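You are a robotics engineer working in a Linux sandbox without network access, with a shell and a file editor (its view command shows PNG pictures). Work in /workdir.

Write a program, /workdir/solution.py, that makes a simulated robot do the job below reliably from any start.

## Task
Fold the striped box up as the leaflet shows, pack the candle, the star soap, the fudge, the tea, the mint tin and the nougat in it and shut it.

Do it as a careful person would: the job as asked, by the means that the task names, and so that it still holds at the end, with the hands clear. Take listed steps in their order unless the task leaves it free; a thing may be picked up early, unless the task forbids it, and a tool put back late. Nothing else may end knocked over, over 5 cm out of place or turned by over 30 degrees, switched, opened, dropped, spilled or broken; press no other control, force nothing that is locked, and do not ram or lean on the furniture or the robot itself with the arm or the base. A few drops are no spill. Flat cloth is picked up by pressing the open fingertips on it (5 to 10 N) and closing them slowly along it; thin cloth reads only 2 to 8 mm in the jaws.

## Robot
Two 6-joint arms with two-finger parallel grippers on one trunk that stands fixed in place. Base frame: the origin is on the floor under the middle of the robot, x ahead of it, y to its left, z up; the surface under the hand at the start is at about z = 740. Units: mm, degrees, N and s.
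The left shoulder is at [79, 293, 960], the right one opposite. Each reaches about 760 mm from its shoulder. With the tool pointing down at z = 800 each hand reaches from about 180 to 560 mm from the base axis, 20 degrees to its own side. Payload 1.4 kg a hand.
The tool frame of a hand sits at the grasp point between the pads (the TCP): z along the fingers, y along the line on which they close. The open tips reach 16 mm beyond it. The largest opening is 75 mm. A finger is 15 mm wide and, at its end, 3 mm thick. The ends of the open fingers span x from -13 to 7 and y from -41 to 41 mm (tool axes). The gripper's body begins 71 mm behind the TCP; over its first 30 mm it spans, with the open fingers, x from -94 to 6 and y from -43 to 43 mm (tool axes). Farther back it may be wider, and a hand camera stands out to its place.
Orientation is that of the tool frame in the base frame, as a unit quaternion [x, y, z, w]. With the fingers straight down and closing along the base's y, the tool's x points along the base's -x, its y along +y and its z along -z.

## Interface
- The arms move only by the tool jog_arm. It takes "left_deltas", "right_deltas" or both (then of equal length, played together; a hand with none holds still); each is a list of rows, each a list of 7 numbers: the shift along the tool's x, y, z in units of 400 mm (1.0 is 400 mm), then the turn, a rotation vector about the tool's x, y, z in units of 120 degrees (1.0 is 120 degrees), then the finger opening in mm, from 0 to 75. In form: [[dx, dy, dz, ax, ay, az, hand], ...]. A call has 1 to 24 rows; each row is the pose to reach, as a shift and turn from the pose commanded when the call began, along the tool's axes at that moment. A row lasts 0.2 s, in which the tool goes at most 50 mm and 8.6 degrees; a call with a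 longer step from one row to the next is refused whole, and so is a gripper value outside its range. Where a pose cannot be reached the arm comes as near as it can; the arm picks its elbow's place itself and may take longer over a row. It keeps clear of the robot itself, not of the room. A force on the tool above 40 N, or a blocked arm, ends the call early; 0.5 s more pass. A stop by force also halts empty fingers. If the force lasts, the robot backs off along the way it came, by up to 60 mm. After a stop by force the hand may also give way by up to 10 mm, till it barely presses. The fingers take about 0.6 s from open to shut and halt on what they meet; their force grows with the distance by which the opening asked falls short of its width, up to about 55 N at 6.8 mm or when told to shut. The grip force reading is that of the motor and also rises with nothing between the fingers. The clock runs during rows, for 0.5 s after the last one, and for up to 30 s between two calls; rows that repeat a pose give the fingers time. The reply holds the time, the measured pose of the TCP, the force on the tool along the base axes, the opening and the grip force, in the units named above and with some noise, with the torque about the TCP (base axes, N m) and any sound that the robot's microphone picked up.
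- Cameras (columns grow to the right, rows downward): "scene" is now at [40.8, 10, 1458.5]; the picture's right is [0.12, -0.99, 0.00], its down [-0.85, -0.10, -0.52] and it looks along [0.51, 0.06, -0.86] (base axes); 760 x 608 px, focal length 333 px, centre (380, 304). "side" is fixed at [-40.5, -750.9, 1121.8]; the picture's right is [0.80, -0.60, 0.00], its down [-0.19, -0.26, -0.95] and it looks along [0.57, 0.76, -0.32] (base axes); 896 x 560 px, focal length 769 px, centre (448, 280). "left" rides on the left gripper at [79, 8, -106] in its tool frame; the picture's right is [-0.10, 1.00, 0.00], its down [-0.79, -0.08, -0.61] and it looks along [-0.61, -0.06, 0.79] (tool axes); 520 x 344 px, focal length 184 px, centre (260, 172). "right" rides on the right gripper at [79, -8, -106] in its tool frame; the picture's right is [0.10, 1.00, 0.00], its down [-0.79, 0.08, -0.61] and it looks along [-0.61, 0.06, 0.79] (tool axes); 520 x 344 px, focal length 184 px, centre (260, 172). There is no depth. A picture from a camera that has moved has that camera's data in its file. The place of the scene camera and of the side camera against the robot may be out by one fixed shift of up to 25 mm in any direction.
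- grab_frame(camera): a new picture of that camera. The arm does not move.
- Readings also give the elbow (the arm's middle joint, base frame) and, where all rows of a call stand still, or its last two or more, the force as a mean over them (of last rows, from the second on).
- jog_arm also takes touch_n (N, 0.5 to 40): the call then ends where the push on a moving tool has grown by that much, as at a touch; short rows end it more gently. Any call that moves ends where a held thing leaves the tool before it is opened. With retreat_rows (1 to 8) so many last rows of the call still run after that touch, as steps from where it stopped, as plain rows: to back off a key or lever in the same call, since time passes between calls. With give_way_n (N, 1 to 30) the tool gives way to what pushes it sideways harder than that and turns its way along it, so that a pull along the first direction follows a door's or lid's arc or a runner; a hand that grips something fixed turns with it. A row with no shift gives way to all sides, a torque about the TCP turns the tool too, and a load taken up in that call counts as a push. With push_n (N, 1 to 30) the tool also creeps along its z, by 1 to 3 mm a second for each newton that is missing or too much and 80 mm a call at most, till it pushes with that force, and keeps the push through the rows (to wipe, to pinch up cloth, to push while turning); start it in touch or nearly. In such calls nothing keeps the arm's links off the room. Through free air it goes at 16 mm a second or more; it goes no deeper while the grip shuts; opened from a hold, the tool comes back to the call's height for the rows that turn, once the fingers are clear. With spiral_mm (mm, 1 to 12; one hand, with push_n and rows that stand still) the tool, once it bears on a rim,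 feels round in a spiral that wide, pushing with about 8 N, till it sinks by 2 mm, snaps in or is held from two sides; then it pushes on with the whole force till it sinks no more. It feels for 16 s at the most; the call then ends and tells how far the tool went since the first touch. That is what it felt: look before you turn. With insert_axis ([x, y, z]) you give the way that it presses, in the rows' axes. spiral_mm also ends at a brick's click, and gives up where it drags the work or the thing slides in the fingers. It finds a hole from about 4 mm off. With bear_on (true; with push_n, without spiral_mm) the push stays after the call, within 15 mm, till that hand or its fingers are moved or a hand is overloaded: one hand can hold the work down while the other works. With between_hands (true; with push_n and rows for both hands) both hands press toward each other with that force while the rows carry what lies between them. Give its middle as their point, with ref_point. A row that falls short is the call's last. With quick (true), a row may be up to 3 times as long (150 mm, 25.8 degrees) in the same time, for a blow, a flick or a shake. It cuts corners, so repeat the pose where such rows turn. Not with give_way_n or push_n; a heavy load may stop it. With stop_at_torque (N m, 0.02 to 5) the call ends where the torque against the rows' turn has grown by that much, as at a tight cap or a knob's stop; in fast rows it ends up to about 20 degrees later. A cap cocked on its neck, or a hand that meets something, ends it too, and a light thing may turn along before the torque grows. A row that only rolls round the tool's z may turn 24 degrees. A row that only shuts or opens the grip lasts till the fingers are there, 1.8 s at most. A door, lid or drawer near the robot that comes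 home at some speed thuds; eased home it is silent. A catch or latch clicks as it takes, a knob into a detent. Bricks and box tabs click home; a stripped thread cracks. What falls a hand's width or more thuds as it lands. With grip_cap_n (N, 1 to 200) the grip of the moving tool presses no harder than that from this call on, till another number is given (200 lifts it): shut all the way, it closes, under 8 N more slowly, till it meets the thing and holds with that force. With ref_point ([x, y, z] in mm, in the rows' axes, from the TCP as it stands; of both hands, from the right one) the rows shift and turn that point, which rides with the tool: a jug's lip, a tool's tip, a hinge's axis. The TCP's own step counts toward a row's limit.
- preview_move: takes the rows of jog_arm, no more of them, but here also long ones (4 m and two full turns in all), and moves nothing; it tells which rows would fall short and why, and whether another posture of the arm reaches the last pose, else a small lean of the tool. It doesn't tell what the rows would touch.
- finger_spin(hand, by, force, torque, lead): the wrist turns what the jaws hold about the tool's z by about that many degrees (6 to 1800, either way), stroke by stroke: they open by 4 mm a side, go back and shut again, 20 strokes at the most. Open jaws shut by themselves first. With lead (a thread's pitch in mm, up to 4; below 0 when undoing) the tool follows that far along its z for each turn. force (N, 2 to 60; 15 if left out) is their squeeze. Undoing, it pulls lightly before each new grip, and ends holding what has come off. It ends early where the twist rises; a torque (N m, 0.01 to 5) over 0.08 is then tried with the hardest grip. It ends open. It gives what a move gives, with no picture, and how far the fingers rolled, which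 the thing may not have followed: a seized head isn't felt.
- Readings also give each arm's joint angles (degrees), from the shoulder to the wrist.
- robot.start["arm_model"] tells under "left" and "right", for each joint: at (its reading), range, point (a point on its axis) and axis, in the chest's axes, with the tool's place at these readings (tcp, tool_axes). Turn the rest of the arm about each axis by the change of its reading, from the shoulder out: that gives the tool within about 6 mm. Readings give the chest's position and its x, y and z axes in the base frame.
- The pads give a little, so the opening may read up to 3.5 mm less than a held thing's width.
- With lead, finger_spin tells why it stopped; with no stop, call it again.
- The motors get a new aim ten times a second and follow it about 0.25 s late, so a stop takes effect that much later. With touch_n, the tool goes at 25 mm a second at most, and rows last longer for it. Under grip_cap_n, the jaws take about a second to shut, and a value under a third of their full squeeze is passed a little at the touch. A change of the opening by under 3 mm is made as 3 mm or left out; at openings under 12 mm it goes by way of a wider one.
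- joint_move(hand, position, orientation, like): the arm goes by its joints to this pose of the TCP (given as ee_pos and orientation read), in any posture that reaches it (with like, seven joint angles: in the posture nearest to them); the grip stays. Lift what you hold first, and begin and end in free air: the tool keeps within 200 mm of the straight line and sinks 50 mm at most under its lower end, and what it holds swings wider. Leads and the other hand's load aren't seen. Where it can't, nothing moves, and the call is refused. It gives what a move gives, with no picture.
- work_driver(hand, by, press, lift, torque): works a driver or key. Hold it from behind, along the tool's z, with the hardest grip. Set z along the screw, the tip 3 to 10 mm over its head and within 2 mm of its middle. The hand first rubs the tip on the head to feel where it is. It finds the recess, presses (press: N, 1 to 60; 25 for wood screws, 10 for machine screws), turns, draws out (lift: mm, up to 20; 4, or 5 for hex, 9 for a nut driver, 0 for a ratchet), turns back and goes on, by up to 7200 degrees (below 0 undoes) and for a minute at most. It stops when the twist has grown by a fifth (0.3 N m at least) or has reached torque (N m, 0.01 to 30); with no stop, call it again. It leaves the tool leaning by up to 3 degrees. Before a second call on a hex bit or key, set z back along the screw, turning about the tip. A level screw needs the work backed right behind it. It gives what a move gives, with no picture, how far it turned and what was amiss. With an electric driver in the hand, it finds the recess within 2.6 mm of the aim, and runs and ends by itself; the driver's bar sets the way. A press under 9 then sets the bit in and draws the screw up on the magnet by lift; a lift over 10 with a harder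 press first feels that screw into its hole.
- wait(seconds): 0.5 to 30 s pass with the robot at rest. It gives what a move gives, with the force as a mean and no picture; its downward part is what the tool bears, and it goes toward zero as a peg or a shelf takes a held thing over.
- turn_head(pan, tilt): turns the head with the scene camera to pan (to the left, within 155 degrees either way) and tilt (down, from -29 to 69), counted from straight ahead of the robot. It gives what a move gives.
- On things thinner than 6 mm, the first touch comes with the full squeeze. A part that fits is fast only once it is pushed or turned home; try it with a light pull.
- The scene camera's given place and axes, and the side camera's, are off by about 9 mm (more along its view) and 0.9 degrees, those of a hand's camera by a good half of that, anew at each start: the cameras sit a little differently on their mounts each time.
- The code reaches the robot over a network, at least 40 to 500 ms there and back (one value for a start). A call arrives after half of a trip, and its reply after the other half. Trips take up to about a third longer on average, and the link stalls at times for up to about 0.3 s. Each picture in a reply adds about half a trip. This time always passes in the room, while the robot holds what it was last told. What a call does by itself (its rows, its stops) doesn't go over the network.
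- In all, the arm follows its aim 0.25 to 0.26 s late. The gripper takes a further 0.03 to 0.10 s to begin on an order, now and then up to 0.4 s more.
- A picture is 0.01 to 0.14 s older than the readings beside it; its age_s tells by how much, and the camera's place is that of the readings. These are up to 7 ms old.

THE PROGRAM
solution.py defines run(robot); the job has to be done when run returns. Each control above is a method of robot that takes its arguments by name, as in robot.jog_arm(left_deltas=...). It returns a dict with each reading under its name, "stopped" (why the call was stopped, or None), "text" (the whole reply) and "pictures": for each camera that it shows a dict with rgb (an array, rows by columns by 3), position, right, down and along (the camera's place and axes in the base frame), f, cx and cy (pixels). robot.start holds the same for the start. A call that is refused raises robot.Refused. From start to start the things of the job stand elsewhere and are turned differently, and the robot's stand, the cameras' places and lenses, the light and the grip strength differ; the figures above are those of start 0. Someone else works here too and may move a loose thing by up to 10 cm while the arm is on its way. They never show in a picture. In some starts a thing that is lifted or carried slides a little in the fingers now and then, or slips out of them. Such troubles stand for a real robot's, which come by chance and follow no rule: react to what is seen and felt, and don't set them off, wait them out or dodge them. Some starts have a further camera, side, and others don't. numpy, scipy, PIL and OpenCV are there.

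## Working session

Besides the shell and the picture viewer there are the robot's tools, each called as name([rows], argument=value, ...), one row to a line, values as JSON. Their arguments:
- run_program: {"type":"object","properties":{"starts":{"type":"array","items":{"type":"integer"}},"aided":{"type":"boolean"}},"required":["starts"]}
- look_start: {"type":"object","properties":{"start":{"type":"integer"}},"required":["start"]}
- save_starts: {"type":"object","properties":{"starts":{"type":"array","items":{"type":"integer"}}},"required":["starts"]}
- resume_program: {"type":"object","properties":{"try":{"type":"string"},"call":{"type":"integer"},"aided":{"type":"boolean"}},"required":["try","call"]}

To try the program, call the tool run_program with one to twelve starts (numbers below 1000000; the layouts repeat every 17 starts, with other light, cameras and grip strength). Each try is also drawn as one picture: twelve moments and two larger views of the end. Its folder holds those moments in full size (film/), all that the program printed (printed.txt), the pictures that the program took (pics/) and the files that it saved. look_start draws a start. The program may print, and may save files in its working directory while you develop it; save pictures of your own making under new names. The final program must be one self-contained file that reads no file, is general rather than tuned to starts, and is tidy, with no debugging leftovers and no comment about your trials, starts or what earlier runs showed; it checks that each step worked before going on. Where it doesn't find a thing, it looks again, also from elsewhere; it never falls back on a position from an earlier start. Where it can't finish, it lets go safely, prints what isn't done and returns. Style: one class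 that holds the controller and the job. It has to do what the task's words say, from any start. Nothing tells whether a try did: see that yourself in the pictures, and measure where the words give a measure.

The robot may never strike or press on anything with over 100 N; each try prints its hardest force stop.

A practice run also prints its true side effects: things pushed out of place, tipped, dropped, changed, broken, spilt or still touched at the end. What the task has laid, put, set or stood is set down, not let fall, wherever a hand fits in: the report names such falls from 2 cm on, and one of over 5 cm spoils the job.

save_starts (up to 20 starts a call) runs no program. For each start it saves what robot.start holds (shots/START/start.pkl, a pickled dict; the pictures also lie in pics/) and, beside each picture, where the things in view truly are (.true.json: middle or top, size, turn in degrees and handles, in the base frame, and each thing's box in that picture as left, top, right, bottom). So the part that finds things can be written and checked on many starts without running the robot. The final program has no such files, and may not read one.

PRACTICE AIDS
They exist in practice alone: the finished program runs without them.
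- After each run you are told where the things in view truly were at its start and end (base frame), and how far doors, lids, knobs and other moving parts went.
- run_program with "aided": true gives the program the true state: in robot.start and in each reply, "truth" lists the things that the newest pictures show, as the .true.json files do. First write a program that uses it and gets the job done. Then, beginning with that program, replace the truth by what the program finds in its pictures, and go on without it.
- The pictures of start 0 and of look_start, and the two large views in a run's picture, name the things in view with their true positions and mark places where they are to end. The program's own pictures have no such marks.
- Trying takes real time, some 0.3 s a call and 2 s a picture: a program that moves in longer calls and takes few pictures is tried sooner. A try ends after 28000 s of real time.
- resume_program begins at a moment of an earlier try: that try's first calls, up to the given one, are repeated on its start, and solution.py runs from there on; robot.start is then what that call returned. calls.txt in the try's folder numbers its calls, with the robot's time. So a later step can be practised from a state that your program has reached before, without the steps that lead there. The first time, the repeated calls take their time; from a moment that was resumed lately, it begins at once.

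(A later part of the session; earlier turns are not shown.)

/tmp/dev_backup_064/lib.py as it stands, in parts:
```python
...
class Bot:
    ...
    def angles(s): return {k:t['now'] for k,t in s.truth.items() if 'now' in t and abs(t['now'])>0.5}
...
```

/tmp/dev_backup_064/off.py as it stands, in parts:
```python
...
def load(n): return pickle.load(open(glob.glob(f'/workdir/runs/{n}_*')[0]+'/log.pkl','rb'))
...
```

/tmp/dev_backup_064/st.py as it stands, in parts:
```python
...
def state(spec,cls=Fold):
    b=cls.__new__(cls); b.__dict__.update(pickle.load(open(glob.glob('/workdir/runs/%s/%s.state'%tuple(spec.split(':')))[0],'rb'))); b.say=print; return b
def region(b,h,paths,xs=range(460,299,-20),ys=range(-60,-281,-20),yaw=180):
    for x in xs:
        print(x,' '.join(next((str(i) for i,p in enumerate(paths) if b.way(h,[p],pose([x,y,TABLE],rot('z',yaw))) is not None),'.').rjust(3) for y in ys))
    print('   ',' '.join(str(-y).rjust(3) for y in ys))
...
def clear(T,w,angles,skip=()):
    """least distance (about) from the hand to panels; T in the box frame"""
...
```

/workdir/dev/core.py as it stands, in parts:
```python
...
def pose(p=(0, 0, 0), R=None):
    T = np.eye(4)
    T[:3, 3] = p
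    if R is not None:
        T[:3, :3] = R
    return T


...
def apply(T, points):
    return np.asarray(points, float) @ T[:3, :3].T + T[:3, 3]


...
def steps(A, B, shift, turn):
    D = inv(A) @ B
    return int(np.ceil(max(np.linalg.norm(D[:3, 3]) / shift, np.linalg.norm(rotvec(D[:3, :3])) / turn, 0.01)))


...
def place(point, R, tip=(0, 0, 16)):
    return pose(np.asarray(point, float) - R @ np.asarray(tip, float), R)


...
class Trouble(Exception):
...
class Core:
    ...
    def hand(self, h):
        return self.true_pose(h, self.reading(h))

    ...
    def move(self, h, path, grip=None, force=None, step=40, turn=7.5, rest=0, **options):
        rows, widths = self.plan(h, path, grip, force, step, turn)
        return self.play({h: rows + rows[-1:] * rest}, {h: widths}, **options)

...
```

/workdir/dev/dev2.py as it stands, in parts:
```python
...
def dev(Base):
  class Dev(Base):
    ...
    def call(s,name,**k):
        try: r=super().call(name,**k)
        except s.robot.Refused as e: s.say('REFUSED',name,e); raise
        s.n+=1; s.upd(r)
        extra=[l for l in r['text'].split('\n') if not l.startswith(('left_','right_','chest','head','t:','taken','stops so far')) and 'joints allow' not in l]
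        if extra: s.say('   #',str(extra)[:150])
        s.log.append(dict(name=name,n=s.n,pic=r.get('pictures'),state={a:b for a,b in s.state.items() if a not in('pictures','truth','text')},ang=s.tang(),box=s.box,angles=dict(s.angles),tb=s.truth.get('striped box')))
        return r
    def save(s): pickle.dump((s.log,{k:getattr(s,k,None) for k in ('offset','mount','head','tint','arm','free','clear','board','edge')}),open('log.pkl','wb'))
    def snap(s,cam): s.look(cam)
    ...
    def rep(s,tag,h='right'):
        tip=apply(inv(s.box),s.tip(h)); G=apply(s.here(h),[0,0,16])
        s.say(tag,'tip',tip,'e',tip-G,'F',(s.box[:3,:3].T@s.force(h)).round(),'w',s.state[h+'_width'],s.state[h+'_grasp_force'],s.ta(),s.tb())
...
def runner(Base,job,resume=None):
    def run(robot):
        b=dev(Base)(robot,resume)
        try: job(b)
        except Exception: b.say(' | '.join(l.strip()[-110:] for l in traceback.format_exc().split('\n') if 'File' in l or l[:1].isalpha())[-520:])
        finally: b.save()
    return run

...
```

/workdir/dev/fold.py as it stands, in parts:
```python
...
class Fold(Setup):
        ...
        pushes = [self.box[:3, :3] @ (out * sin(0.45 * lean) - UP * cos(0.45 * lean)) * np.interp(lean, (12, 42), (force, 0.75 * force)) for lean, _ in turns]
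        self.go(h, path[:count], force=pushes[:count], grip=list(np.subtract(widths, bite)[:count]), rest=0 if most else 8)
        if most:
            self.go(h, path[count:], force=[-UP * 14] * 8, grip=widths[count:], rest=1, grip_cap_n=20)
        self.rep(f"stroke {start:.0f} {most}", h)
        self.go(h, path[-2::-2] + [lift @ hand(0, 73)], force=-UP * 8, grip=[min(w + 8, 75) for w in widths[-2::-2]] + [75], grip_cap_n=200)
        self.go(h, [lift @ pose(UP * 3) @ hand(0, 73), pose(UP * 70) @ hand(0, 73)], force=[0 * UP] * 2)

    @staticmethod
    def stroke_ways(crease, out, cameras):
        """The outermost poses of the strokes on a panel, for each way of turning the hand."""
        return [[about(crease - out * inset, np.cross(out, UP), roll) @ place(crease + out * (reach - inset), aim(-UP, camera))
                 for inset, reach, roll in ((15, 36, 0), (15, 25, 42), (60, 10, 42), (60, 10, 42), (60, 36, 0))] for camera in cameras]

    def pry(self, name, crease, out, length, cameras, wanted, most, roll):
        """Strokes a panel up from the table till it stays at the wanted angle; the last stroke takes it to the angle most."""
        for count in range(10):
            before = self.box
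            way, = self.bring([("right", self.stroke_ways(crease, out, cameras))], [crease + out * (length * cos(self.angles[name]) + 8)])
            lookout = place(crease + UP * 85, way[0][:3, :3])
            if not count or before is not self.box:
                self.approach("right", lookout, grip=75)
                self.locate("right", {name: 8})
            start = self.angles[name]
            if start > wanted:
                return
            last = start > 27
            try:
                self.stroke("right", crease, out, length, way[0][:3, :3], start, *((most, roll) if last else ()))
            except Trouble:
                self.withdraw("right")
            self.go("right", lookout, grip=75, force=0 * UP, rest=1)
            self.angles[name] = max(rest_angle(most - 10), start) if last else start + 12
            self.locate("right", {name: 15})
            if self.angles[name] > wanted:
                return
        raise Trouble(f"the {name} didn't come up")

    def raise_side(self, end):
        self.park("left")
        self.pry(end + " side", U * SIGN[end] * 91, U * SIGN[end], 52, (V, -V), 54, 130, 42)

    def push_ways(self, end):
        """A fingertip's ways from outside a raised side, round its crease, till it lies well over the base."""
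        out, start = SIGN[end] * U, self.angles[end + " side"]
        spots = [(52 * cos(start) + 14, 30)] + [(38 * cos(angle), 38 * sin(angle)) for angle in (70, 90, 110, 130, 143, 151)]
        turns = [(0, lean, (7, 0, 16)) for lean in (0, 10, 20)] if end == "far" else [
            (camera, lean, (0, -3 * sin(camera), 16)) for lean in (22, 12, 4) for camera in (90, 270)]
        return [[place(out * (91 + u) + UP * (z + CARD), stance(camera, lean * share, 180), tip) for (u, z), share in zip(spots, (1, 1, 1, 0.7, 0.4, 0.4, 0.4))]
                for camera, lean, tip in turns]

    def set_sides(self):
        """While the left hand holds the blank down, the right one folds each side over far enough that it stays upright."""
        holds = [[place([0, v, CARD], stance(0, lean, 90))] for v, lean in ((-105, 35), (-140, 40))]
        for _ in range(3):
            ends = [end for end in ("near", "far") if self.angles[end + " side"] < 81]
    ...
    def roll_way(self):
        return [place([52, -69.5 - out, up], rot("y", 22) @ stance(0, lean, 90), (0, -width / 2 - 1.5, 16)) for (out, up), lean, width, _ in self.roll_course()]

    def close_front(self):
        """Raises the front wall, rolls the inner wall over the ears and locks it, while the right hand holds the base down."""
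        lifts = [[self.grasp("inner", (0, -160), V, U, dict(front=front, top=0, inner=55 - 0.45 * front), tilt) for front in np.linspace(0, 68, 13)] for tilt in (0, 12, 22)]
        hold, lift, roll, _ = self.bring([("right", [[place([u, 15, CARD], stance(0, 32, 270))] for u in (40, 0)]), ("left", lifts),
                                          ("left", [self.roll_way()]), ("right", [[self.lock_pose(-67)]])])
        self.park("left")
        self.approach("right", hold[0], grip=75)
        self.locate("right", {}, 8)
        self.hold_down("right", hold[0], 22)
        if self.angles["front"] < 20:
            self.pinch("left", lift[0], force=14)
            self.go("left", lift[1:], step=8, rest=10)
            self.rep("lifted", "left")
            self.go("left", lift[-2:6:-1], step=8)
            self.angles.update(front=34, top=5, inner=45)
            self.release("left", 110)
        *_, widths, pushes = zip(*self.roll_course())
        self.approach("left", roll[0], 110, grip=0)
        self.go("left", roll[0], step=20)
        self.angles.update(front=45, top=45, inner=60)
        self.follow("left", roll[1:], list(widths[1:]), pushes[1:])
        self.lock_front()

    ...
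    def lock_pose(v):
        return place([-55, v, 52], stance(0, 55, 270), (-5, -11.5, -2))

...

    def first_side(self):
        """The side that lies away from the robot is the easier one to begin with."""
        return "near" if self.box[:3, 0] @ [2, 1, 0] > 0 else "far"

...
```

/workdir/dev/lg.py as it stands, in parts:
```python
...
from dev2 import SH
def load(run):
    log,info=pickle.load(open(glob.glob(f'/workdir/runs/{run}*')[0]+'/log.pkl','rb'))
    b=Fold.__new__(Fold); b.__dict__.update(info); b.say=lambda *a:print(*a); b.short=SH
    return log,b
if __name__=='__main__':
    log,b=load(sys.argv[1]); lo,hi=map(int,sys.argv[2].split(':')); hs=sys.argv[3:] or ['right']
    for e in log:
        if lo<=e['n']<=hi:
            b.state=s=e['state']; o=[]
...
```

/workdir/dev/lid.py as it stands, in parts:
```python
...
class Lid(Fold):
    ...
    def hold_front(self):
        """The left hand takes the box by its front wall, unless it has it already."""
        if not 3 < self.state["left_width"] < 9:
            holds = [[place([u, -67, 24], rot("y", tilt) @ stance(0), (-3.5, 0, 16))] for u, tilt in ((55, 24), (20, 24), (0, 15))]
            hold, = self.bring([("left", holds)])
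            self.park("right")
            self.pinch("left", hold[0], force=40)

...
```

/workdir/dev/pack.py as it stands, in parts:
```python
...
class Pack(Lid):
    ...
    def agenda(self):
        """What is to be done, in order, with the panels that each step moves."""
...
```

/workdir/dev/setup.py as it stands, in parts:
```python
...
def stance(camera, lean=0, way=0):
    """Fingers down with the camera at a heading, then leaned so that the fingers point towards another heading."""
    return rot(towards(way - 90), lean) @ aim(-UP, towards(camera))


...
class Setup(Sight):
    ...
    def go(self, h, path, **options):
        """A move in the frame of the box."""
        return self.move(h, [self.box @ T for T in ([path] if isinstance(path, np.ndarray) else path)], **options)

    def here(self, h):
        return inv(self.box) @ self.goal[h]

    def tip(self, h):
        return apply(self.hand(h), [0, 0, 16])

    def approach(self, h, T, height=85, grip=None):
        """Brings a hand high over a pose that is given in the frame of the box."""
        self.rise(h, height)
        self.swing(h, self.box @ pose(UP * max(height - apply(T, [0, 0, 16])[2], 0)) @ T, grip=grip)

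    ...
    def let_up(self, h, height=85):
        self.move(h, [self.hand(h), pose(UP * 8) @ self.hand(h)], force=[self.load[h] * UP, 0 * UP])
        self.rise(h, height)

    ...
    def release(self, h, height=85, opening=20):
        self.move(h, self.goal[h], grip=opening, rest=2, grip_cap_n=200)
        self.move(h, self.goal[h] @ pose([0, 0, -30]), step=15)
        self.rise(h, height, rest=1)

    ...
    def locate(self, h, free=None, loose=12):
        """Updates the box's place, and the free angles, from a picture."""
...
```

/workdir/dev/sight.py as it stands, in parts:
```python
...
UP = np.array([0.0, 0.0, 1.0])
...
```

```bash
cd /workdir; cat dev/st.py; cat /tmp/g3.py; cat dev/lint.py | head -30
```

```text
import sys,pickle,glob; sys.path.insert(0,'/workdir/dev')
from fold import *
np.set_printoptions(precision=1,suppress=True,linewidth=200)
def state(spec,cls=Fold):
    b=cls.__new__(cls); b.__dict__.update(pickle.load(open(glob.glob('/workdir/runs/%s/%s.state'%tuple(spec.split(':')))[0],'rb'))); b.say=print; return b
def region(b,h,paths,xs=range(460,299,-20),ys=range(-60,-281,-20),yaw=180):
    for x in xs:
        print(x,' '.join(next((str(i) for i,p in enumerate(paths) if b.way(h,[p],pose([x,y,TABLE],rot('z',yaw))) is not None),'.').rjust(3) for y in ys))
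    print('   ',' '.join(str(-y).rjust(3) for y in ys))
def cloud():
    out={}
    for n,(_,_,_,o) in PANELS.items():
        o=np.array(o,np.float32); g=np.stack(np.meshgrid(np.arange(o[:,0].min(),o[:,0].max()+.1,3.),np.arange(o[:,1].min(),o[:,1].max()+.1,3.)),-1).reshape(-1,2)
        g=np.array([p for p in g if cv2.pointPolygonTest(o,tuple(map(float,p)),False)>=0]+list(RIM[1][RIM[0]==n][:,:2])+list(o))
        out[n]=np.c_[g,np.zeros(len(g))]
    return out
CL=cloud()
def clear(T,w,angles,skip=()):
    """least distance (about) from the hand to panels; T in the box frame"""
    F=frames(angles); best=(999,'')
    for n,P in CL.items():
        if n in skip: continue
        x,y,z=apply(inv(T)@F[n],P).T; h=16-z; y=abs(y)
        fing=np.max([x-7,(-13-0.62*h-x)*.85,w/2-y,(y-(w/2+3+0.47*h))*.9,-h,h-87],0)
        body=np.max([x-6,-100-x,y-43,np.where(x<-50,71,87)-h,h-200],0)
        cam=np.max([x-105,60-x,y-28,112-h,h-165],0)
        for d,t in((fing,'fing'),(body,'body'),(cam,'cam')): best=min(best,(round(d.min()),t+' '+n))
    return best
import sys,glob,pickle; sys.path.insert(0,'/workdir/dev')
from pack import *
from st import state, clear
b=state('066_start12:4',Pack); b.clear[:]=999; b.angles['inner']=46
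for d,ns in (('067_start10',range(297,308)),('066_start12',range(243,254))):
    log,extra=pickle.load(open(f'/workdir/runs/{d}/log.pkl','rb')); c=Pack.__new__(Pack); c.__dict__.update(extra); r=[]
    for e in log:
        if e['n'] in ns: c.state=e['state']; r.append(round(c.gap(c.hand('left'),c.hand('right'))))
    print(d,r)
holds={}
for u in (-70,-35,0,35,70):
    for tilt in (-25,-12,0,12,25):
        for inner in (55,40): holds['inner',u,tilt,inner]=b.grasp("inner",(u,-160),V,U,dict(front=0,top=0,inner=inner),tilt)
for v in (-25,10,45):
    for tilt in (15,25,35,45):
        for cam in (-1,1): holds['near',v,tilt,cam]=b.grasp("near side",(126,v),-U,cam*V,{},-tilt)
for end in 'near','far':
    R=b.ear_ways(end,'front',153); res={}
    for k,T in holds.items():
        if k[0]==end: continue
        row=[]
        for x,y in (380,-160),(380,-220),(420,-160),(420,-220),(450,-160),(450,-200):
            B=pose([x,y,TABLE],rot('z',180)); r=b.way('right',R,B)
            row.append(round(min(b.gap(B@T,B@Q) for Q in r[::-3]+r[:1]+[pose(UP*45)@r[0],pose(UP*55)@r[10]])) if r and b.way('left',[[T]],B) else -99)
        res[k]=row
    print(end)
    for k in sorted(res,key=lambda k:-sum(np.clip(res[k],-10,25)))[:7]: print(' ',k,res[k],clear(holds[k],2,b.angles,('inner','near side','top')))
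import ast,sys,builtins,symtable,importlib
sys.path.insert(0,'/workdir/dev')
import pack, dev2
src={m:open(f'/workdir/dev/{m}.py').read() for m in ('core','sight','setup','fold','treats','lid','pack')}
attrs=set(dir(dev2.dev(pack.Pack)))
for s in src.values():
    for n in ast.walk(ast.parse(s)):
        if isinstance(n,ast.Attribute) and isinstance(n.ctx,ast.Store): attrs.add(n.attr)
used=set()
for m,s in src.items():
    g=set(dir(importlib.import_module(m)))|set(dir(builtins))
    def walk(t):
        for y in t.get_symbols():
            if y.is_global() and y.is_referenced() and y.get_name() not in g: print(m,t.get_name(),'undefined',y.get_name())
        for c in t.get_children(): walk(c)
    walk(symtable.symtable(s,m,'exec'))
    for n in ast.walk(ast.parse(s)):
        if isinstance(n,ast.Attribute):
            used.add(n.attr)
            if isinstance(n.value,ast.Name) and n.value.id=='self' and n.attr not in attrs|{'truth'}: print(m,n.lineno,'no attr',n.attr)
        if isinstance(n,ast.Name) and isinstance(n.ctx,ast.Load): used.add(n.id)
for m,s in src.items():
    for n in ast.walk(ast.parse(s)):
        if isinstance(n,ast.FunctionDef) and n.name not in used and not n.name.startswith('__'): print(m,'unused',n.name)
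```

```bash
cd /workdir; cat > /tmp/g4.py <<'EOF_PY'
import sys; sys.path.insert(0,'/workdir/dev')
from pack import *
from st import state, clear, region
b=state('068_start10:7',Pack); b.clear[:]=999
roll=b.roll_way()
print('roll'); region(b,'left',[roll],xs=range(480,319,-20),ys=range(-80,-241,-20))
res={}
for cam in (60,75,90,105,120):
  for lean in (0,8,15,22,30):
    for way in (270,300,330,0):
      for u in (-60,-45):
        T=place([u,-66,51],stance(cam,lean,way),(-2,0,16)); row=[]
        for x,y in (370,-120),(370,-180),(400,-120),(400,-160),(400,-200),(430,-120),(430,-180),(460,-120),(460,-160):
            B=pose([x,y,TABLE],rot('z',180))
            row.append(round(min(b.gap(B@roll[-1],B@Q) for Q in (T,pose(UP*29)@T))) if b.way('right',[[T]],B) else -99)
        res[cam,lean,way,u]=row
for k in sorted(res,key=lambda k:-sum(np.clip(res[k],-10,8)))[:16]: print(k,res[k])
print((90,12,0), res[90,15,0,-60], res[90,8,0,-60])
EOF_PY
python /tmp/g4.py
```

```text
roll
480   0   0   0   0   0   .   .   .   .
460   0   0   0   0   0   0   .   .   .
440   0   0   0   0   0   0   0   .   .
420   0   0   0   0   0   0   0   .   .
400   0   0   0   0   0   0   0   0   .
380   0   0   0   0   0   0   0   0   .
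360   0   0   0   0   0   0   0   0   0
340   .   .   .   .   .   .   .   .   .
320   .   .   .   .   .   .   .   .   .
     80 100 120 140 160 180 200 220 240
(60, 30, 270, -60) [14, 16, 11, 12, 14, 8, 10, 6, 7]
(60, 22, 270, -60) [13, 16, 9, 11, 14, 5, 9, -99, 5]
(60, 15, 270, -60) [17, 21, 12, 16, 17, 8, 12, -99, -99]
(90, 30, 300, -45) [11, 12, 10, 11, 12, 9, 11, -99, -99]
(75, 15, 270, -60) [9, 14, 4, 8, 11, 0, 6, -99, 1]
(105, 22, 300, -60) [8, 9, 7, 8, 9, 6, 8, -99, -99]
(90, 22, 300, -45) [8, 9, 7, 8, 9, 5, 8, -99, -99]
(60, 22, 300, -45) [21, 23, 21, 22, 20, -99, 12, -99, -99]
(75, 22, 300, -60) [30, 32, 23, 25, 19, -99, 11, -99, -99]
(75, 22, 300, -45) [16, 18, 15, 17, 19, -99, 11, -99, -99]
(75, 30, 300, -45) [21, 24, 21, 23, 25, -99, 15, -99, -99]
(90, 22, 300, -60) [22, 23, 21, 22, 19, -99, 10, -99, -99]
(90, 30, 300, -60) [25, 27, 25, 26, 27, -99, 13, -99, -99]
(105, 15, 300, -60) [6, 7, 5, 6, 7, 4, 3, -99, -99]
(105, 30, 300, -60) [11, 13, 11, 12, 13, -99, 12, -99, -99]
(60, 30, 300, -45) [27, 30, 26, 28, 30, -99, 6, -99, -99]
(90, 12, 0) [-99, -8, -99, -99, -99, -99, -99, -99, -99] [-5, -3, -99, -17, -16, -99, -99, -99, -99]
```

```bash
cd /workdir; python - <<'EOF_PY'
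import re
s=open('dev/fold.py').read()
a=s.index("    @staticmethod\n    def lock_pose(v):"); b=s.index("    def first_side(self):")
s=s[:a]+'''    @staticmethod
    def lock_ways(v=-67):
        return [[place([-60, v + 2, 52], stance(*turn), (-2.5, 0, 16))] for turn in ((80, 20, 300), (60, 15, 270), (60, 30, 270))]

    def lock_front(self):
        """The left hand squeezes both walls together while the right one presses on their top, till both tabs have clicked."""
        clicks = self.clicks
        self.move("left", self.hand("left"), grip=0, rest=5, grip_cap_n=10)
        self.rep("squeezed", "left")
        if not 3 < self.state["left_width"] < 12:
            raise Trouble("the inner wall didn't come over the ears")
        self.let_up("right", 80)
        ways = self.lock_ways(apply(inv(self.box), self.tip("left"))[1])
        T, = self.way("right", ways, self.box) or ways[-1]
        for count in range(3):
            self.approach("right", T, 80, grip=0)
            self.go("right", pose(UP * 10) @ T, rest=1)
            self.go("right", [T, T], force=[-UP * 8, -UP * 20], rest=2)
            for force, opening in (26, 10), (31, 14):
                self.go("right", T, force=-UP * min(force, self.load["right"] @ -UP + 35 - self.force("right")[2]), rest=1)
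                self.rep("pressing")
                self.move("left", self.goal["left"], grip=opening, rest=2, grip_cap_n=200)
                self.rep("opened", "left")
                for squeeze in 7, 40:
                    self.move("left", self.goal["left"], grip=0, rest=5, grip_cap_n=squeeze)
                    self.rep(f"lock {self.clicks - clicks}", "left")
                if self.clicks - clicks >= 2:
                    break
            self.let_up("right", 80)
            if self.clicks - clicks >= 2:
                break
            T = pose([14, (3, -6, 0)[count], 0]) @ T
        self.approach("right", place([0, 120, 0], stance(0)), 130, grip=75)
        self.release("left", 90, 75)
        if self.clicks - clicks < 2:
            raise Trouble("the front wall didn't lock")
        self.angles.update(dict.fromkeys(("front", "top", "inner", "near side", "far side", "near front ear", "far front ear"), 90))
        self.locate("right", {"near back ear": 10, "far back ear": 10})

'''+s[b:]
s=s.replace('("right", [[self.lock_pose(-67)]])])','("right", self.lock_ways())])')
open('dev/fold.py','w').write(s)
s=open('dev/lid.py').read()
s=s.replace('''        if not 3 < self.state["left_width"] < 9:
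''','''        _, v, z = apply(self.here("left"), [0, 0, 16])
        if not (3 < self.state["left_width"] < 9 and abs(v + 67) < 10 and z < 40):
''')
open('dev/lid.py','w').write(s)
EOF_PY
python dev/lint.py | grep -v top
cat > solution.py <<'EOF_S'
import sys; sys.path.insert(0,'/workdir/dev')
from dev2 import *
from pack import *
run=runner(Pack,agenda(7),'068_start10:7')
EOF_S
```

```text
pack unused attempt
pack unused agenda
```

resume_program(try="068_start10", call=309, aided=true)

```text
start 10: the program ran to its end; ended at 1110 s after 256 calls; force stops 0; side effects: none; picture: runs/069_start10/film.png
truly, at the start (base frame, mm): striped box middle [390.0, -81.0, 741.0], turned -157.0 degrees; candle middle [294.0, 249.0, 760.0], turned 37.0 degrees; striped box inside top [391.0, -82.0, 742.0], turned -157.0 degrees; star soap middle [352.0, 289.0, 758.0], turned 24.0 degrees; fudge middle [338.0, 182.0, 760.0], turned 120.0 degrees; tea middle [396.0, 220.0, 760.0], turned 39.0 degrees; mint tin middle [381.0, 115.0, 760.0], turned 21.0 degrees; nougat middle [440.0, 153.0, 760.0], turned 127.0 degrees; striped box right front ear middle [245.0, -38.0, 741.0], turned to -0.0 degrees (shut 90.0, open 0.0); striped box front wall middle [352.0, 7.0, 741.0], turned to -0.1 degrees (shut 90.0, open 0.0); striped box wall top middle [341.0, 33.0, 741.0], turned to 0.0 degrees (shut 90.0, open 0.0); striped box inner wall middle [330.0, 59.0, 741.0], turned to 0.0 degrees (shut 90.0, open 0.0); striped box right side middle [283.0, -127.0, 741.0], turned to -0.0 degrees (shut 90.0, open 0.0); treats board middle [367.0, 201.0, 746.0], turned 33.0 degrees; striped box left front ear middle [459.0, 54.0, 741.0], turned to -0.0 degrees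 (shut 90.0, open 0.0); striped box right back ear middle [321.0, -214.0, 741.0], turned to -0.0 degrees (shut 90.0, open 0.0)
truly, at the end (base frame, mm): striped box middle [399.0, -94.0, 741.0], turned 180.0 degrees; candle middle [440.0, -125.0, 752.0], turned -5.0 degrees; striped box inside top [399.0, -95.0, 742.0], turned 180.0 degrees; star soap middle [352.0, -120.0, 751.0], turned -40.0 degrees; fudge middle [397.0, -124.0, 751.0], turned 90.0 degrees; tea middle [442.0, -69.0, 752.0], turned -1.0 degrees; mint tin middle [357.0, -65.0, 751.0], turned -20.0 degrees; nougat middle [399.0, -66.0, 751.0], turned 90.0 degrees; treats board middle [367.0, 200.0, 744.0], turned 33.0 degrees; striped box wall top middle [399.0, -26.0, 793.0], turned to 83.9 degrees (shut 90.0, open 0.0); striped box right front ear middle [337.0, -26.0, 767.0], turned to 89.6 degrees (shut 90.0, open 0.0); striped box front wall middle [399.0, -24.0, 767.0], turned to 89.5 degrees (shut 90.0, open 0.0); striped box inner wall middle [399.0, -29.0, 768.0], turned to 95.3 degrees (shut 90.0, open 0.0); striped box lid flap middle [399.0, -32.0, 770.0], turned to 87.3 degrees (shut 90.0, open 0.0); striped box left front ear middle [461.0, -27.0, 767.0], turned to 89.6 degrees (shut 90.0, open 0.0); striped box right back ear middle [335.0, -160.0, 767.0], turned to 89.8 degrees (shut 90.0, open 0.0)
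truly, parts that move: striped box right front ear turns from 90 (shut) to 0 (open) degrees: -0 at the start, -23.3 to 152.4 on the way, 89.6 at the end; striped box front wall turns from 90 (shut) to 0 (open) degrees: -0.1 at the start, -1.6 to 90.5 on the way, 89.5 at the end; striped box wall top turns from 90 (shut) to 0 (open) degrees: 0 at the start, -0.4 to 88.7 on the way, 83.9 at the end; striped box inner wall turns from 90 (shut) to 0 (open) degrees: 0 at the start, 0 to 127.9 on the way, 95.3 at the end; striped box right side turns from 90 (shut) to 0 (open) degrees: -0 at the start, -0 to 150.9 on the way, 89.3 at the end; striped box left front ear turns from 90 (shut) to 0 (open) degrees: -0 at the start, -8.5 to 153.3 on the way, 89.6 at the end; striped box right back ear turns from 90 (shut) to 0 (open) degrees: -0 at the start, -23.7 to 151.6 on the way, 89.8 at the end; striped box left side turns from 90 (shut) to 0 (open) degrees: 64.6 at the start, 62.7 to 144.8 on the way, 89.1 at the end
```

```bash
cd /workdir; dev/L 069 200 | grep -v "  see" | head -120
```

```text
069_start10
309 603s bring [401.6 -274.1 740. ] 179.0 [392. -240. 740.] 195.0 79.0824
313 616s pinched tip [93.5 3. 35.5] e [0.5 -0.5 -0.2] F [0. 0. 0.] w 1.4 24.0 nfe=84 inner=41 ffe=85 nbe=-8 fs=82 [421 -209 0 y180 t0]
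318 621s see right 0.95 124 [0.9 -2.4 0.9] -0.5
320 626s see right 1.00 102 [-1.6 3.3 0.1] 0.7
327 640s pinched tip [3.9 -144.5 27.4] e [0.7 0.5 0.2] F [1. -0. 0.] w 1.7 14.9 nfe=84 top=3 inner=50 ns=86 ffe=85 nbe=-8 fs=82 [411 -177 0 y-179 t0]
328 645s lifted tip [2.7 -90.6 84.4] e [-0.6 -1.2 -1.3] F [2. -6. -4.] w 1.7 14.6 nfe=86 front=66 inner=27 ns=85 ffe=85 nbe=-8 fs=82 [411 -177 0 y-179 t0]
347 668s # ['stopped in row 1 (left hand): the held thing left the tool; the commanded pose is now the measured one']
349 671s # ['stopped (left hand): the held thing left the tool; the commanded pose is now the measured one']
351 674s # ['stopped in row 1 (left hand): the held thing left the tool; the commanded pose is now the measured one']
355 678s squeezed tip [49.4 -70.8 27.7] e [-0.4 -0.2 0.4] F [-1. 1. 1.] w 5.8 14.4 top=53 inner=126 nbe=-8 fs=82 [411 -174 0 y-180 t0]
361 687s pressing tip [-56.4 -64. 47.7] e [3.1 2.5 -3.7] F [1. 1. 27.] w 0.0 42.6 top=55 inner=124 nbe=-8 [411 -174 1 y-180 t1]
362 689s opened tip [49.6 -70.4 27.8] e [-0.3 0.2 0.5] F [2. -4. -0.] w 9.6 0.0 top=75 inner=102 nbe=-8 [411 -174 0 y-180 t0]
363 691s # ['heard: click, click']
363 691s lock 2 tip [50. -70.7 27.3] e [0.2 -0.1 0. ] F [0. -0. 0.] w 6.5 10.5 nbe=-8 [411 -174 0 y-180 t0]
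364 692s lock 2 tip [50.2 -70.6 27.3] e [0.3 0. 0. ] F [2. -3. -0.] w 6.0 32.0 nbe=-8 [411 -174 0 y-180 t0]
372 702s see right 1.00 163 [1.1 -2.2 0.1] -0.5 nbe -10>-10~10(-8) fbe -4>-3~2(-1)
372 702s DONE close the front wall nbe=-8 [411 -174 0 y-180 t0]
377 717s pinched tip [-93.6 109.8 38.9] e [0.1 0.4 0.2] F [1. 0. 0.] w 1.0 57.1 nbe=-8 fbe=-2 [411 -174 1 y-179 t0]
379 728s twisted far back ear tip [-73.4 28.6 38.1] e [-0.3 -0.5 -1. ] F [-4. -1. 0.] w 1.0 56.7 nbe=-8 fbe=152 [415 -174 0 y179 t0]
384 735s see right 0.99 139 [-2.7 0.5 -0.1] -1.2
386 737s DONE fold the far back ear nbe=-8 fbe=84 [415 -175 0 y179 t0]
391 750s pinched tip [98.7 101.7 38.8] e [1.1 -0.3 0.1] F [-0. -0. 0.] w 1.0 56.9 nbe=-9 fbe=84 [415 -175 0 y179 t0]
393 761s twisted near back ear tip [77.9 36.8 38.4] e [1.7 1.3 -0.6] F [-3. -1. -0.] w 1.0 57.0 nbe=152 fbe=84 [411 -175 0 y-179 t0]
398 768s see right 0.98 175 [0.9 0.7 0.2] 0.5
400 770s DONE fold the near back ear nbe=84 fbe=84 [413 -174 0 y180 t0]
404 780s pinched tip [58.7 -67.4 23.6] e [0.5 -0.4 1. ] F [0. 0. 1.] w 6.0 35.0 inner=94 nbe=84 fbe=84 [413 -175 0 y180 t0]
411 794s pinched tip [-25.8 195.8 224.3] e [1.2 -0.4 -0.3] F [-0. 0. -0.] w 1.4 24.6 inner=94 nbe=84 fbe=84 [414 -158 44 y179 t39]
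414 808s upright tip [-26.6 55.8 211.5] e [0.4 0.8 2.5] F [2. 2. -0.] w 1.4 24.5 inner=94 nbe=84 lid=9 fbe=84 [414 -173 1 y179 t1]
418 817s DONE raise the back wall top=86 inner=94 nbe=84 fbe=84 [413 -174 0 y180 t0]
418 817s tow [343.3 -134.3] 150.0
421 824s tight swing right -4.6 -3.7
425 837s pinched tip [121. 195.5 87.7] e [0.2 -0.4 0.7] F [-0. 0. 0.] w 1.0 56.7 top=86 inner=94 nbe=85 fbe=84 [364 -131 29 y151 t25]
427 845s twisted near wing tip [57.8 189.3 99.4] e [-0.1 1.8 0.5] F [-0. 2. 2.] w 0.7 57.1 top=86 inner=95 nbe=85 nw=152 lid=4 fbe=84 [362 -132 29 y150 t24]
430 849s DONE crease the near wing top=86 inner=95 nbe=85 nw=85 fbe=84 [362 -132 29 y150 t25]
434 860s pinched tip [-120.3 196. 86.4] e [0.3 0.6 -0.2] F [1. 0. -0.] w 1.0 57.1 top=86 inner=95 nbe=85 nw=85 fbe=84 [362 -132 29 y150 t25]
436 867s twisted far wing tip [-58.2 187.9 98. ] e [-0.1 0.8 -0.5] F [0. -1. 2.] w 1.0 56.6 top=86 inner=95 nbe=85 nw=85 flap=-7 lid=2 fbe=84 fw=153 [364 -132 29
439 872s DONE crease the far wing top=86 inner=95 nbe=85 nw=85 fbe=84 fw=86 [364 -132 29 y151 t25]
439 872s tow [360. -140.] 165.0
445 886s pinched tip [29.3 245.5 120.8] e [0.8 0.9 -0.3] F [-2. 2. -0.] w 1.4 24.8 top=85 inner=95 nbe=85 nw=85 fbe=84 fw=86 [378 -138 0 y165 t0]
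447 893s twisted flap tip [28.1 225.1 58.4] e [-0.4 0.4 0.8] F [1. 3. 2.] w 1.4 24.3 top=85 inner=95 nbe=85 nw=85 flap=136 fbe=84 fw=86 [378 -138 0 y165 t0]
450 897s DONE crease the flap top=85 inner=95 nbe=85 nw=85 flap=76 fbe=84 fw=86 [379 -138 0 y165 t0]
450 897s tow [380. -100.] 180.0
458 909s see scene 0.94 387 [-2.3 5.4 -0.2] -0.4
458 909s DONE set the box down top=84 inner=95 nbe=84 nw=85 flap=76 fbe=84 fw=86 [399 -103 0 y-180 t0]
462 913s see scene 0.94 385 [-0.1 0.1 -0.4] 0.2 back 18>18~1(-0)
464 920s gripped candle tip [109.8 -351.5 14.6] e [0.7 -0.2 -0.4] F [-0. 0. 0.] w 37.0 12.6 top=84 inner=95 nbe=84 nw=85 flap=76 fbe=84 fw=86 [399 -103 0 y-180
467 928s put tip [-41.7 30.1 9.9] e [1.3 0.1 1.9] F [1. -0. 1.] w 37.0 13.0 top=84 inner=95 nbe=84 nw=85 flap=76 back=21 fbe=84 fw=86 [399 -103 0 y-180 t0]
470 931s lies candle [-42. 31. 11.] 0 [399 -103 0 y-180 t0]
470 931s DONE pack the candle top=84 inner=95 nbe=84 nw=85 flap=76 back=21 fbe=84 fw=86 [399 -103 0 y-180 t0]
476 940s see scene 0.93 378 [0. 0.1 -0.3] -0.2 back 18>18~1(21)
478 948s gripped star soap tip [61.1 -393.8 15.1] e [0.2 0.6 0.3] F [-0. -0. -0.] w 25.9 13.9 top=84 inner=95 nbe=84 nw=85 flap=76 back=21 fbe=84 fw=86 [399 -103
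481 955s put tip [43.5 17.8 10.7] e [0.5 -0.7 2.9] F [1. -1. 5.] w 25.9 15.0 top=84 inner=95 nbe=84 nw=85 flap=76 back=21 fbe=84 fw=86 [399 -103 0 y-180 t0]
484 958s lies star soap [42. 28. 10.] 0 [399 -103 0 y-180 t0]
484 958s DONE pack the star soap top=84 inner=95 nbe=84 nw=85 flap=76 back=21 fbe=84 fw=86 [399 -103 0 y-180 t0]
490 967s see scene 0.93 374 [0.2 -0.3 -0.3] 0.0 back 18>18~1(21)
492 975s gripped fudge tip [65.6 -285. 14.7] e [0. -0.4 -0.1] F [-0. 0. 0.] w 25.7 14.3 top=84 inner=95 nbe=84 nw=85 flap=76 back=21 fbe=84 fw=86 [399 -103 
495 983s put tip [-0. 31.5 9.7] e [-0. -0. 2.] F [-0. 1. 1.] w 25.7 14.1 top=84 inner=95 nbe=84 nw=85 flap=76 back=21 fbe=84 fw=86 [399 -103 0 y-180 t0]
498 986s lies fudge [1. 31. 10.] 0 [399 -103 0 y-180 t0]
498 986s DONE pack the fudge top=84 inner=95 nbe=84 nw=85 flap=76 back=21 fbe=84 fw=86 [399 -103 0 y-180 t0]
504 995s see scene 0.92 370 [-0.2 -0. -0.3] 0.1 back 18>18~1(21)
506 1002s gripped tea tip [7.5 -322.2 15.4] e [0.3 -0.4 0.7] F [-0. -0. 1.] w 37.7 15.1 top=84 inner=95 nbe=84 nw=85 flap=76 back=21 fbe=84 fw=86 [399 -103 0
509 1010s put tip [-43.2 -24.2 9.7] e [-0.2 -0.7 2. ] F [-0. 1. 3.] w 37.7 15.7 top=84 inner=95 nbe=84 nw=85 flap=76 back=21 fbe=84 fw=86 [399 -103 0 y-180 t0]
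512 1012s lies tea [-43. -24. 11.] 0 [399 -103 0 y-180 t0]
512 1012s DONE pack the tea top=84 inner=95 nbe=84 nw=85 flap=76 back=21 fbe=84 fw=86 [399 -103 0 y-180 t0]
518 1022s see scene 0.92 370 [-0.2 -0. -0.3] 0.1 back 18>18~1(21)
520 1028s gripped mint tin tip [20. -218.2 15. ] e [-0. -0.5 0.3] F [-0. -0. 0.] w 38.6 15.3 top=84 inner=95 nbe=84 nw=85 flap=76 back=21 fbe=84 fw=86 [399 -
523 1034s put tip [42.7 -24.7 9.8] e [-0.3 -1.3 2.1] F [-0. 0. 1.] w 38.6 15.8 top=84 inner=95 nbe=84 nw=85 flap=76 back=21 fbe=84 fw=86 [399 -103 0 y-180 t0]
526 1037s lies mint tin [42. -24. 10.] 0 [399 -103 0 y-180 t0]
526 1037s DONE pack the mint tin top=84 inner=95 nbe=84 nw=85 flap=76 back=21 fbe=84 fw=86 [399 -103 0 y-180 t0]
532 1046s see scene 0.93 377 [0. 0.1 -0.3] -0.1 back 18>18~1(21)
534 1054s gripped nougat tip [-35.8 -255.5 15.7] e [0.3 -0.7 1. ] F [1. -0. 1.] w 23.5 16.1 top=84 inner=95 nbe=84 nw=85 flap=76 back=21 fbe=84 fw=86 [399 -10
537 1060s put tip [0.3 -26.1 10.7] e [0.3 -0.7 3. ] F [-1. 1. 4.] w 23.5 16.0 top=84 inner=95 nbe=84 nw=85 flap=76 back=21 fbe=84 fw=86 [399 -103 0 y-180 t0]
540 1063s lies nougat [-1. -25. 10.] 0 [399 -103 0 y-180 t0]
540 1063s DONE pack the nougat top=84 inner=95 nbe=84 nw=85 flap=76 back=21 fbe=84 fw=86 [399 -103 0 y-180 t0]
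543 1068s see scene 0.93 376 [0.4 -0. -0.2] 0.0
550 1091s lid over tip [4.5 42.2 61.7] e [1. -1.1 2.4] F [-1. -0. 3.] w 74.6 0.1 top=84 inner=95 nbe=90 nw=85 flap=75 lid=60 back=90 fbe=84 fw=86 [399 -99 0 y18
555 1097s entered tip [3.8 -61.2 65.2] e [0.3 -3.1 -2.7] F [-0. -0. 0.] w 0.0 39.1 top=84 inner=95 nbe=90 nw=85 flap=114 lid=76 back=88 fbe=90 fw=86 [399 -94 0 
558 1101s down tip [4.5 39.4 43.5] e [1. 0.6 -1.4] F [3. 1. 3.] w 74.9 0.2 top=84 inner=95 nbe=90 nw=85 flap=87 lid=93 back=88 fbe=90 fw=86 [399 -94 0 y180 t0]
564 1110s see scene 0.96 384 [0.6 -9.5 -0.2] -0.5
565 1110s see scene 0.96 397 [-0.2 -0.1 0. ] -0.0 lid 96>97~1(93)
565 1110s shut tip [126.1 425.3 222.7] e [0.5 -0.9 -1.3] F [2. -1. -2.] w 74.6 0.1 top=84 inner=95 nbe=90 nw=88 flap=87 lid=93 back=88 fbe=90 fw=88 [399 -94 0 y180
565 1110s DONE shut the lid top=84 inner=95 nbe=90 nw=88 flap=87 lid=93 back=88 fbe=90 fw=88 [399 -94 0 y180 t0]
```

View /workdir/runs/069_start10/film.png

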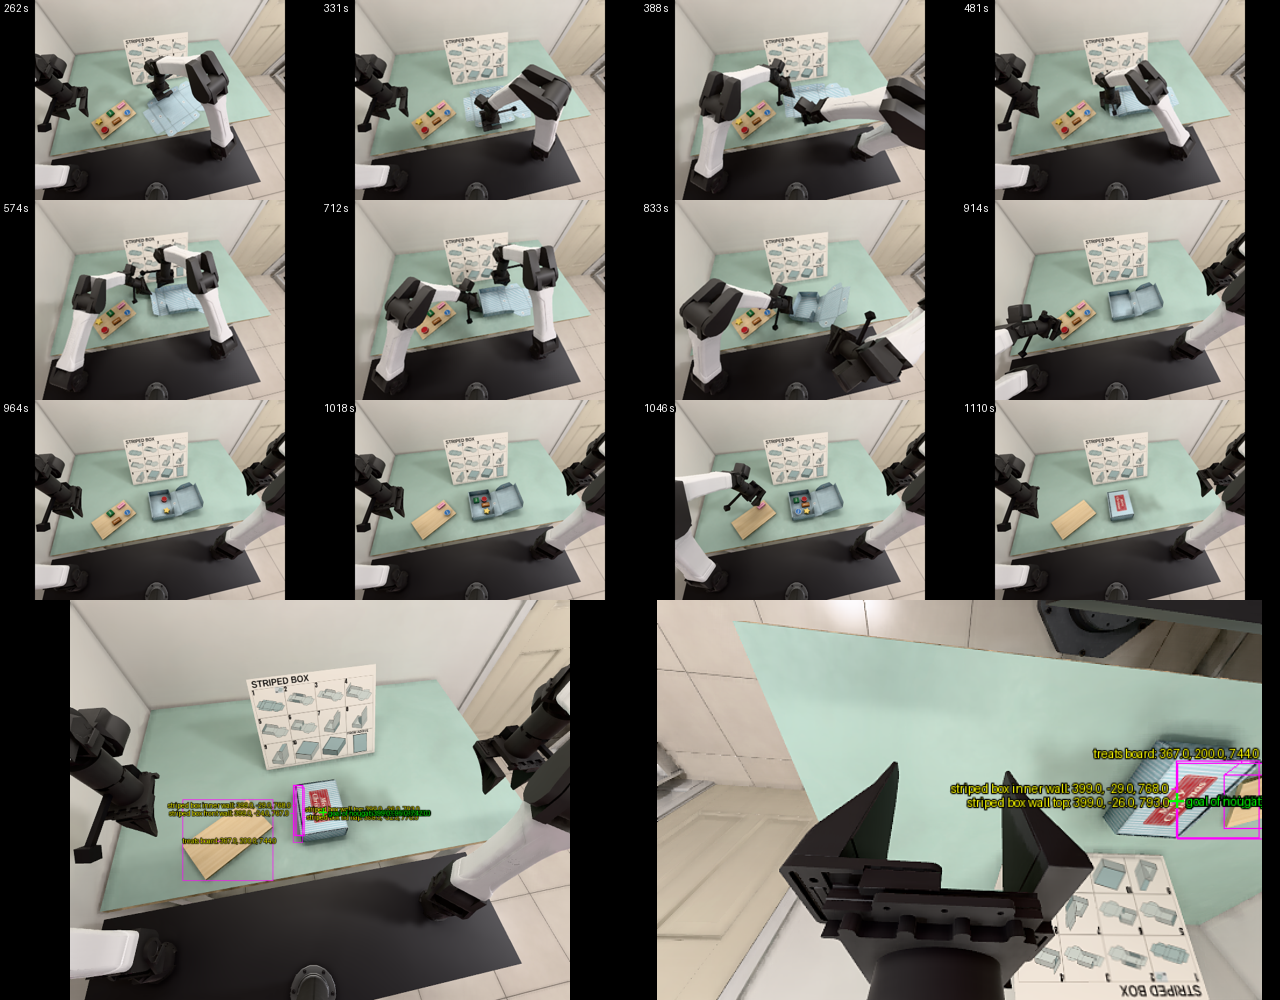

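```bash
cd /workdir; ls runs/069_start10/pics | head -8; ls -la runs/069_start10 | head -30; du -sh runs; df -h . | tail -1; head -5 runs/069_start10/calls.txt; sed -n 316,322p runs/069_start10/calls.txt | cut -c1-150
```

```text
353_right.json
353_right.png
363_right.json
363_right.png
365_right.json
365_right.png
419_right.json
419_right.png
total 52960
drwxr-xr-x  4 agent agent     4096 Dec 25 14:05 .
drwxr-xr-x 84 agent agent     4096 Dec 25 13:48 ..
-rw-r--r--  1 agent agent  1226338 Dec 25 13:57 10.state
-rw-r--r--  1 agent agent  1226282 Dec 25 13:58 11.state
-rw-r--r--  1 agent agent  1226274 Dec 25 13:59 12.state
-rw-r--r--  1 agent agent  1226282 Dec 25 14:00 13.state
-rw-r--r--  1 agent agent  1226231 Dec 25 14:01 14.state
-rw-r--r--  1 agent agent  1226181 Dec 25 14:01 15.state
-rw-r--r--  1 agent agent  1226707 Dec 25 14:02 16.state
-rw-r--r--  1 agent agent  1226715 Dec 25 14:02 17.state
-rw-r--r--  1 agent agent  1226670 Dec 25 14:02 18.state
-rw-r--r--  1 agent agent  1226776 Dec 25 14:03 19.state
-rw-r--r--  1 agent agent  1226758 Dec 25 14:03 20.state
-rw-r--r--  1 agent agent  1226758 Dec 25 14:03 21.state
-rw-r--r--  1 agent agent  1226684 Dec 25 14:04 22.state
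-rw-r--r--  1 agent agent  1226265 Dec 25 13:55 8.state
-rw-r--r--  1 agent agent  1226338 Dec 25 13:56 9.state
-rw-r--r--  1 agent agent    11469 Jan  1  1970 calls.txt
drwxr-xr-x  2 agent agent     4096 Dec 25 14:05 film
-rw-r--r--  1 agent agent  1250222 Jan  1  1970 film.png
-rw-r--r--  1 agent agent 34499217 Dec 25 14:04 log.pkl
-rw-r--r--  1 agent agent    10909 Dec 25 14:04 log.txt
drwxr-xr-x  2 agent agent     4096 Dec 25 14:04 pics
-rw-r--r--  1 agent agent        0 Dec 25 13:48 printed.txt
-rw-r--r--  1 agent agent      127 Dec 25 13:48 solution.py
1.7G	runs
/dev/vda        252G  3.2G   78G   4% /
1 0.8 s joint_move
2 1.6 s joint_move
3 2.9 s jog_arm
4 6.8 s jog_arm
5 8.2 s turn_head
316 619.5 s jog_arm
317 620.6 s jog_arm
318 620.6 s grab_frame
319 625.8 s jog_arm
320 625.8 s grab_frame
321 627.1 s jog_arm
322 628.9 s jog_arm
```

```bash
cd /workdir; python - <<'EOF_PY'
s=open('dev/dev2.py').read()
s=s.replace("s.log.append(dict(name=name,","s.append(dict(name=name,")
s=s.replace("    def save(s): pickle.dump((s.log,","    def append(s,e):\n        with open('steps.pkl','ab') as f: pickle.dump(e,f)\n    def save(s): pickle.dump((s.log,")
s+='''
def load(run):
    d=glob.glob(f'/workdir/runs/{run}*')[0]; log,extra=pickle.load(open(d+'/log.pkl','rb'))
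    if os.path.exists(d+'/steps.pkl'):
        with open(d+'/steps.pkl','rb') as f:
            while f.peek(1): log.append(pickle.load(f))
    return log,extra
'''
open('dev/dev2.py','w').write(s)
s=open('dev/O').read()
s=s.replace("d=glob.glob(f'/workdir/runs/{sys.argv[1]}')[0]; log,extra=pickle.load(open(d+'/log.pkl','rb'))","from dev2 import load\nlog,extra=load(sys.argv[1])")
open('dev/O','w').write(s)
EOF_PY
cat > dev/S <<'EOF_S'
#!/bin/bash
# summary of runs: troubles, stops and the last line
for d in /workdir/runs/$1*; do echo "== $(basename $d) strokes $(grep -c ' stroke ' $d/log.txt) brings $(grep -c ' bring ' $d/log.txt)"
 (grep -E "TROUBLE|REFUSED|Trouble|Error|  # " $d/log.txt | grep -v -E "held thing left|heard: click" | head -${2:-6}; grep DONE $d/log.txt | tail -1) | sort -n -s -k1,1 | sed -E 's/ +/ /g; s/\[ /[/g; s/File "[^"]*\/([a-z0-9]+).py", line/\1/g; s/Traceback .most recent call last.: //' | cut -c1-${3:-190}; done
EOF_S
chmod +x dev/S
sed -i 's/self.pinch("left", hold\[0\], force=40)/self.pinch("left", hold[0], force=28)/' dev/lid.py
cat > solution.py <<'EOF_S'
import sys; sys.path.insert(0,'/workdir/dev')
from dev2 import *
from pack import *
run=runner(Pack,agenda(0))
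EOF_S
rm -rf /tmp/dev_backup_069; cp -r dev /tmp/dev_backup_069
```

```text
(no output)
```

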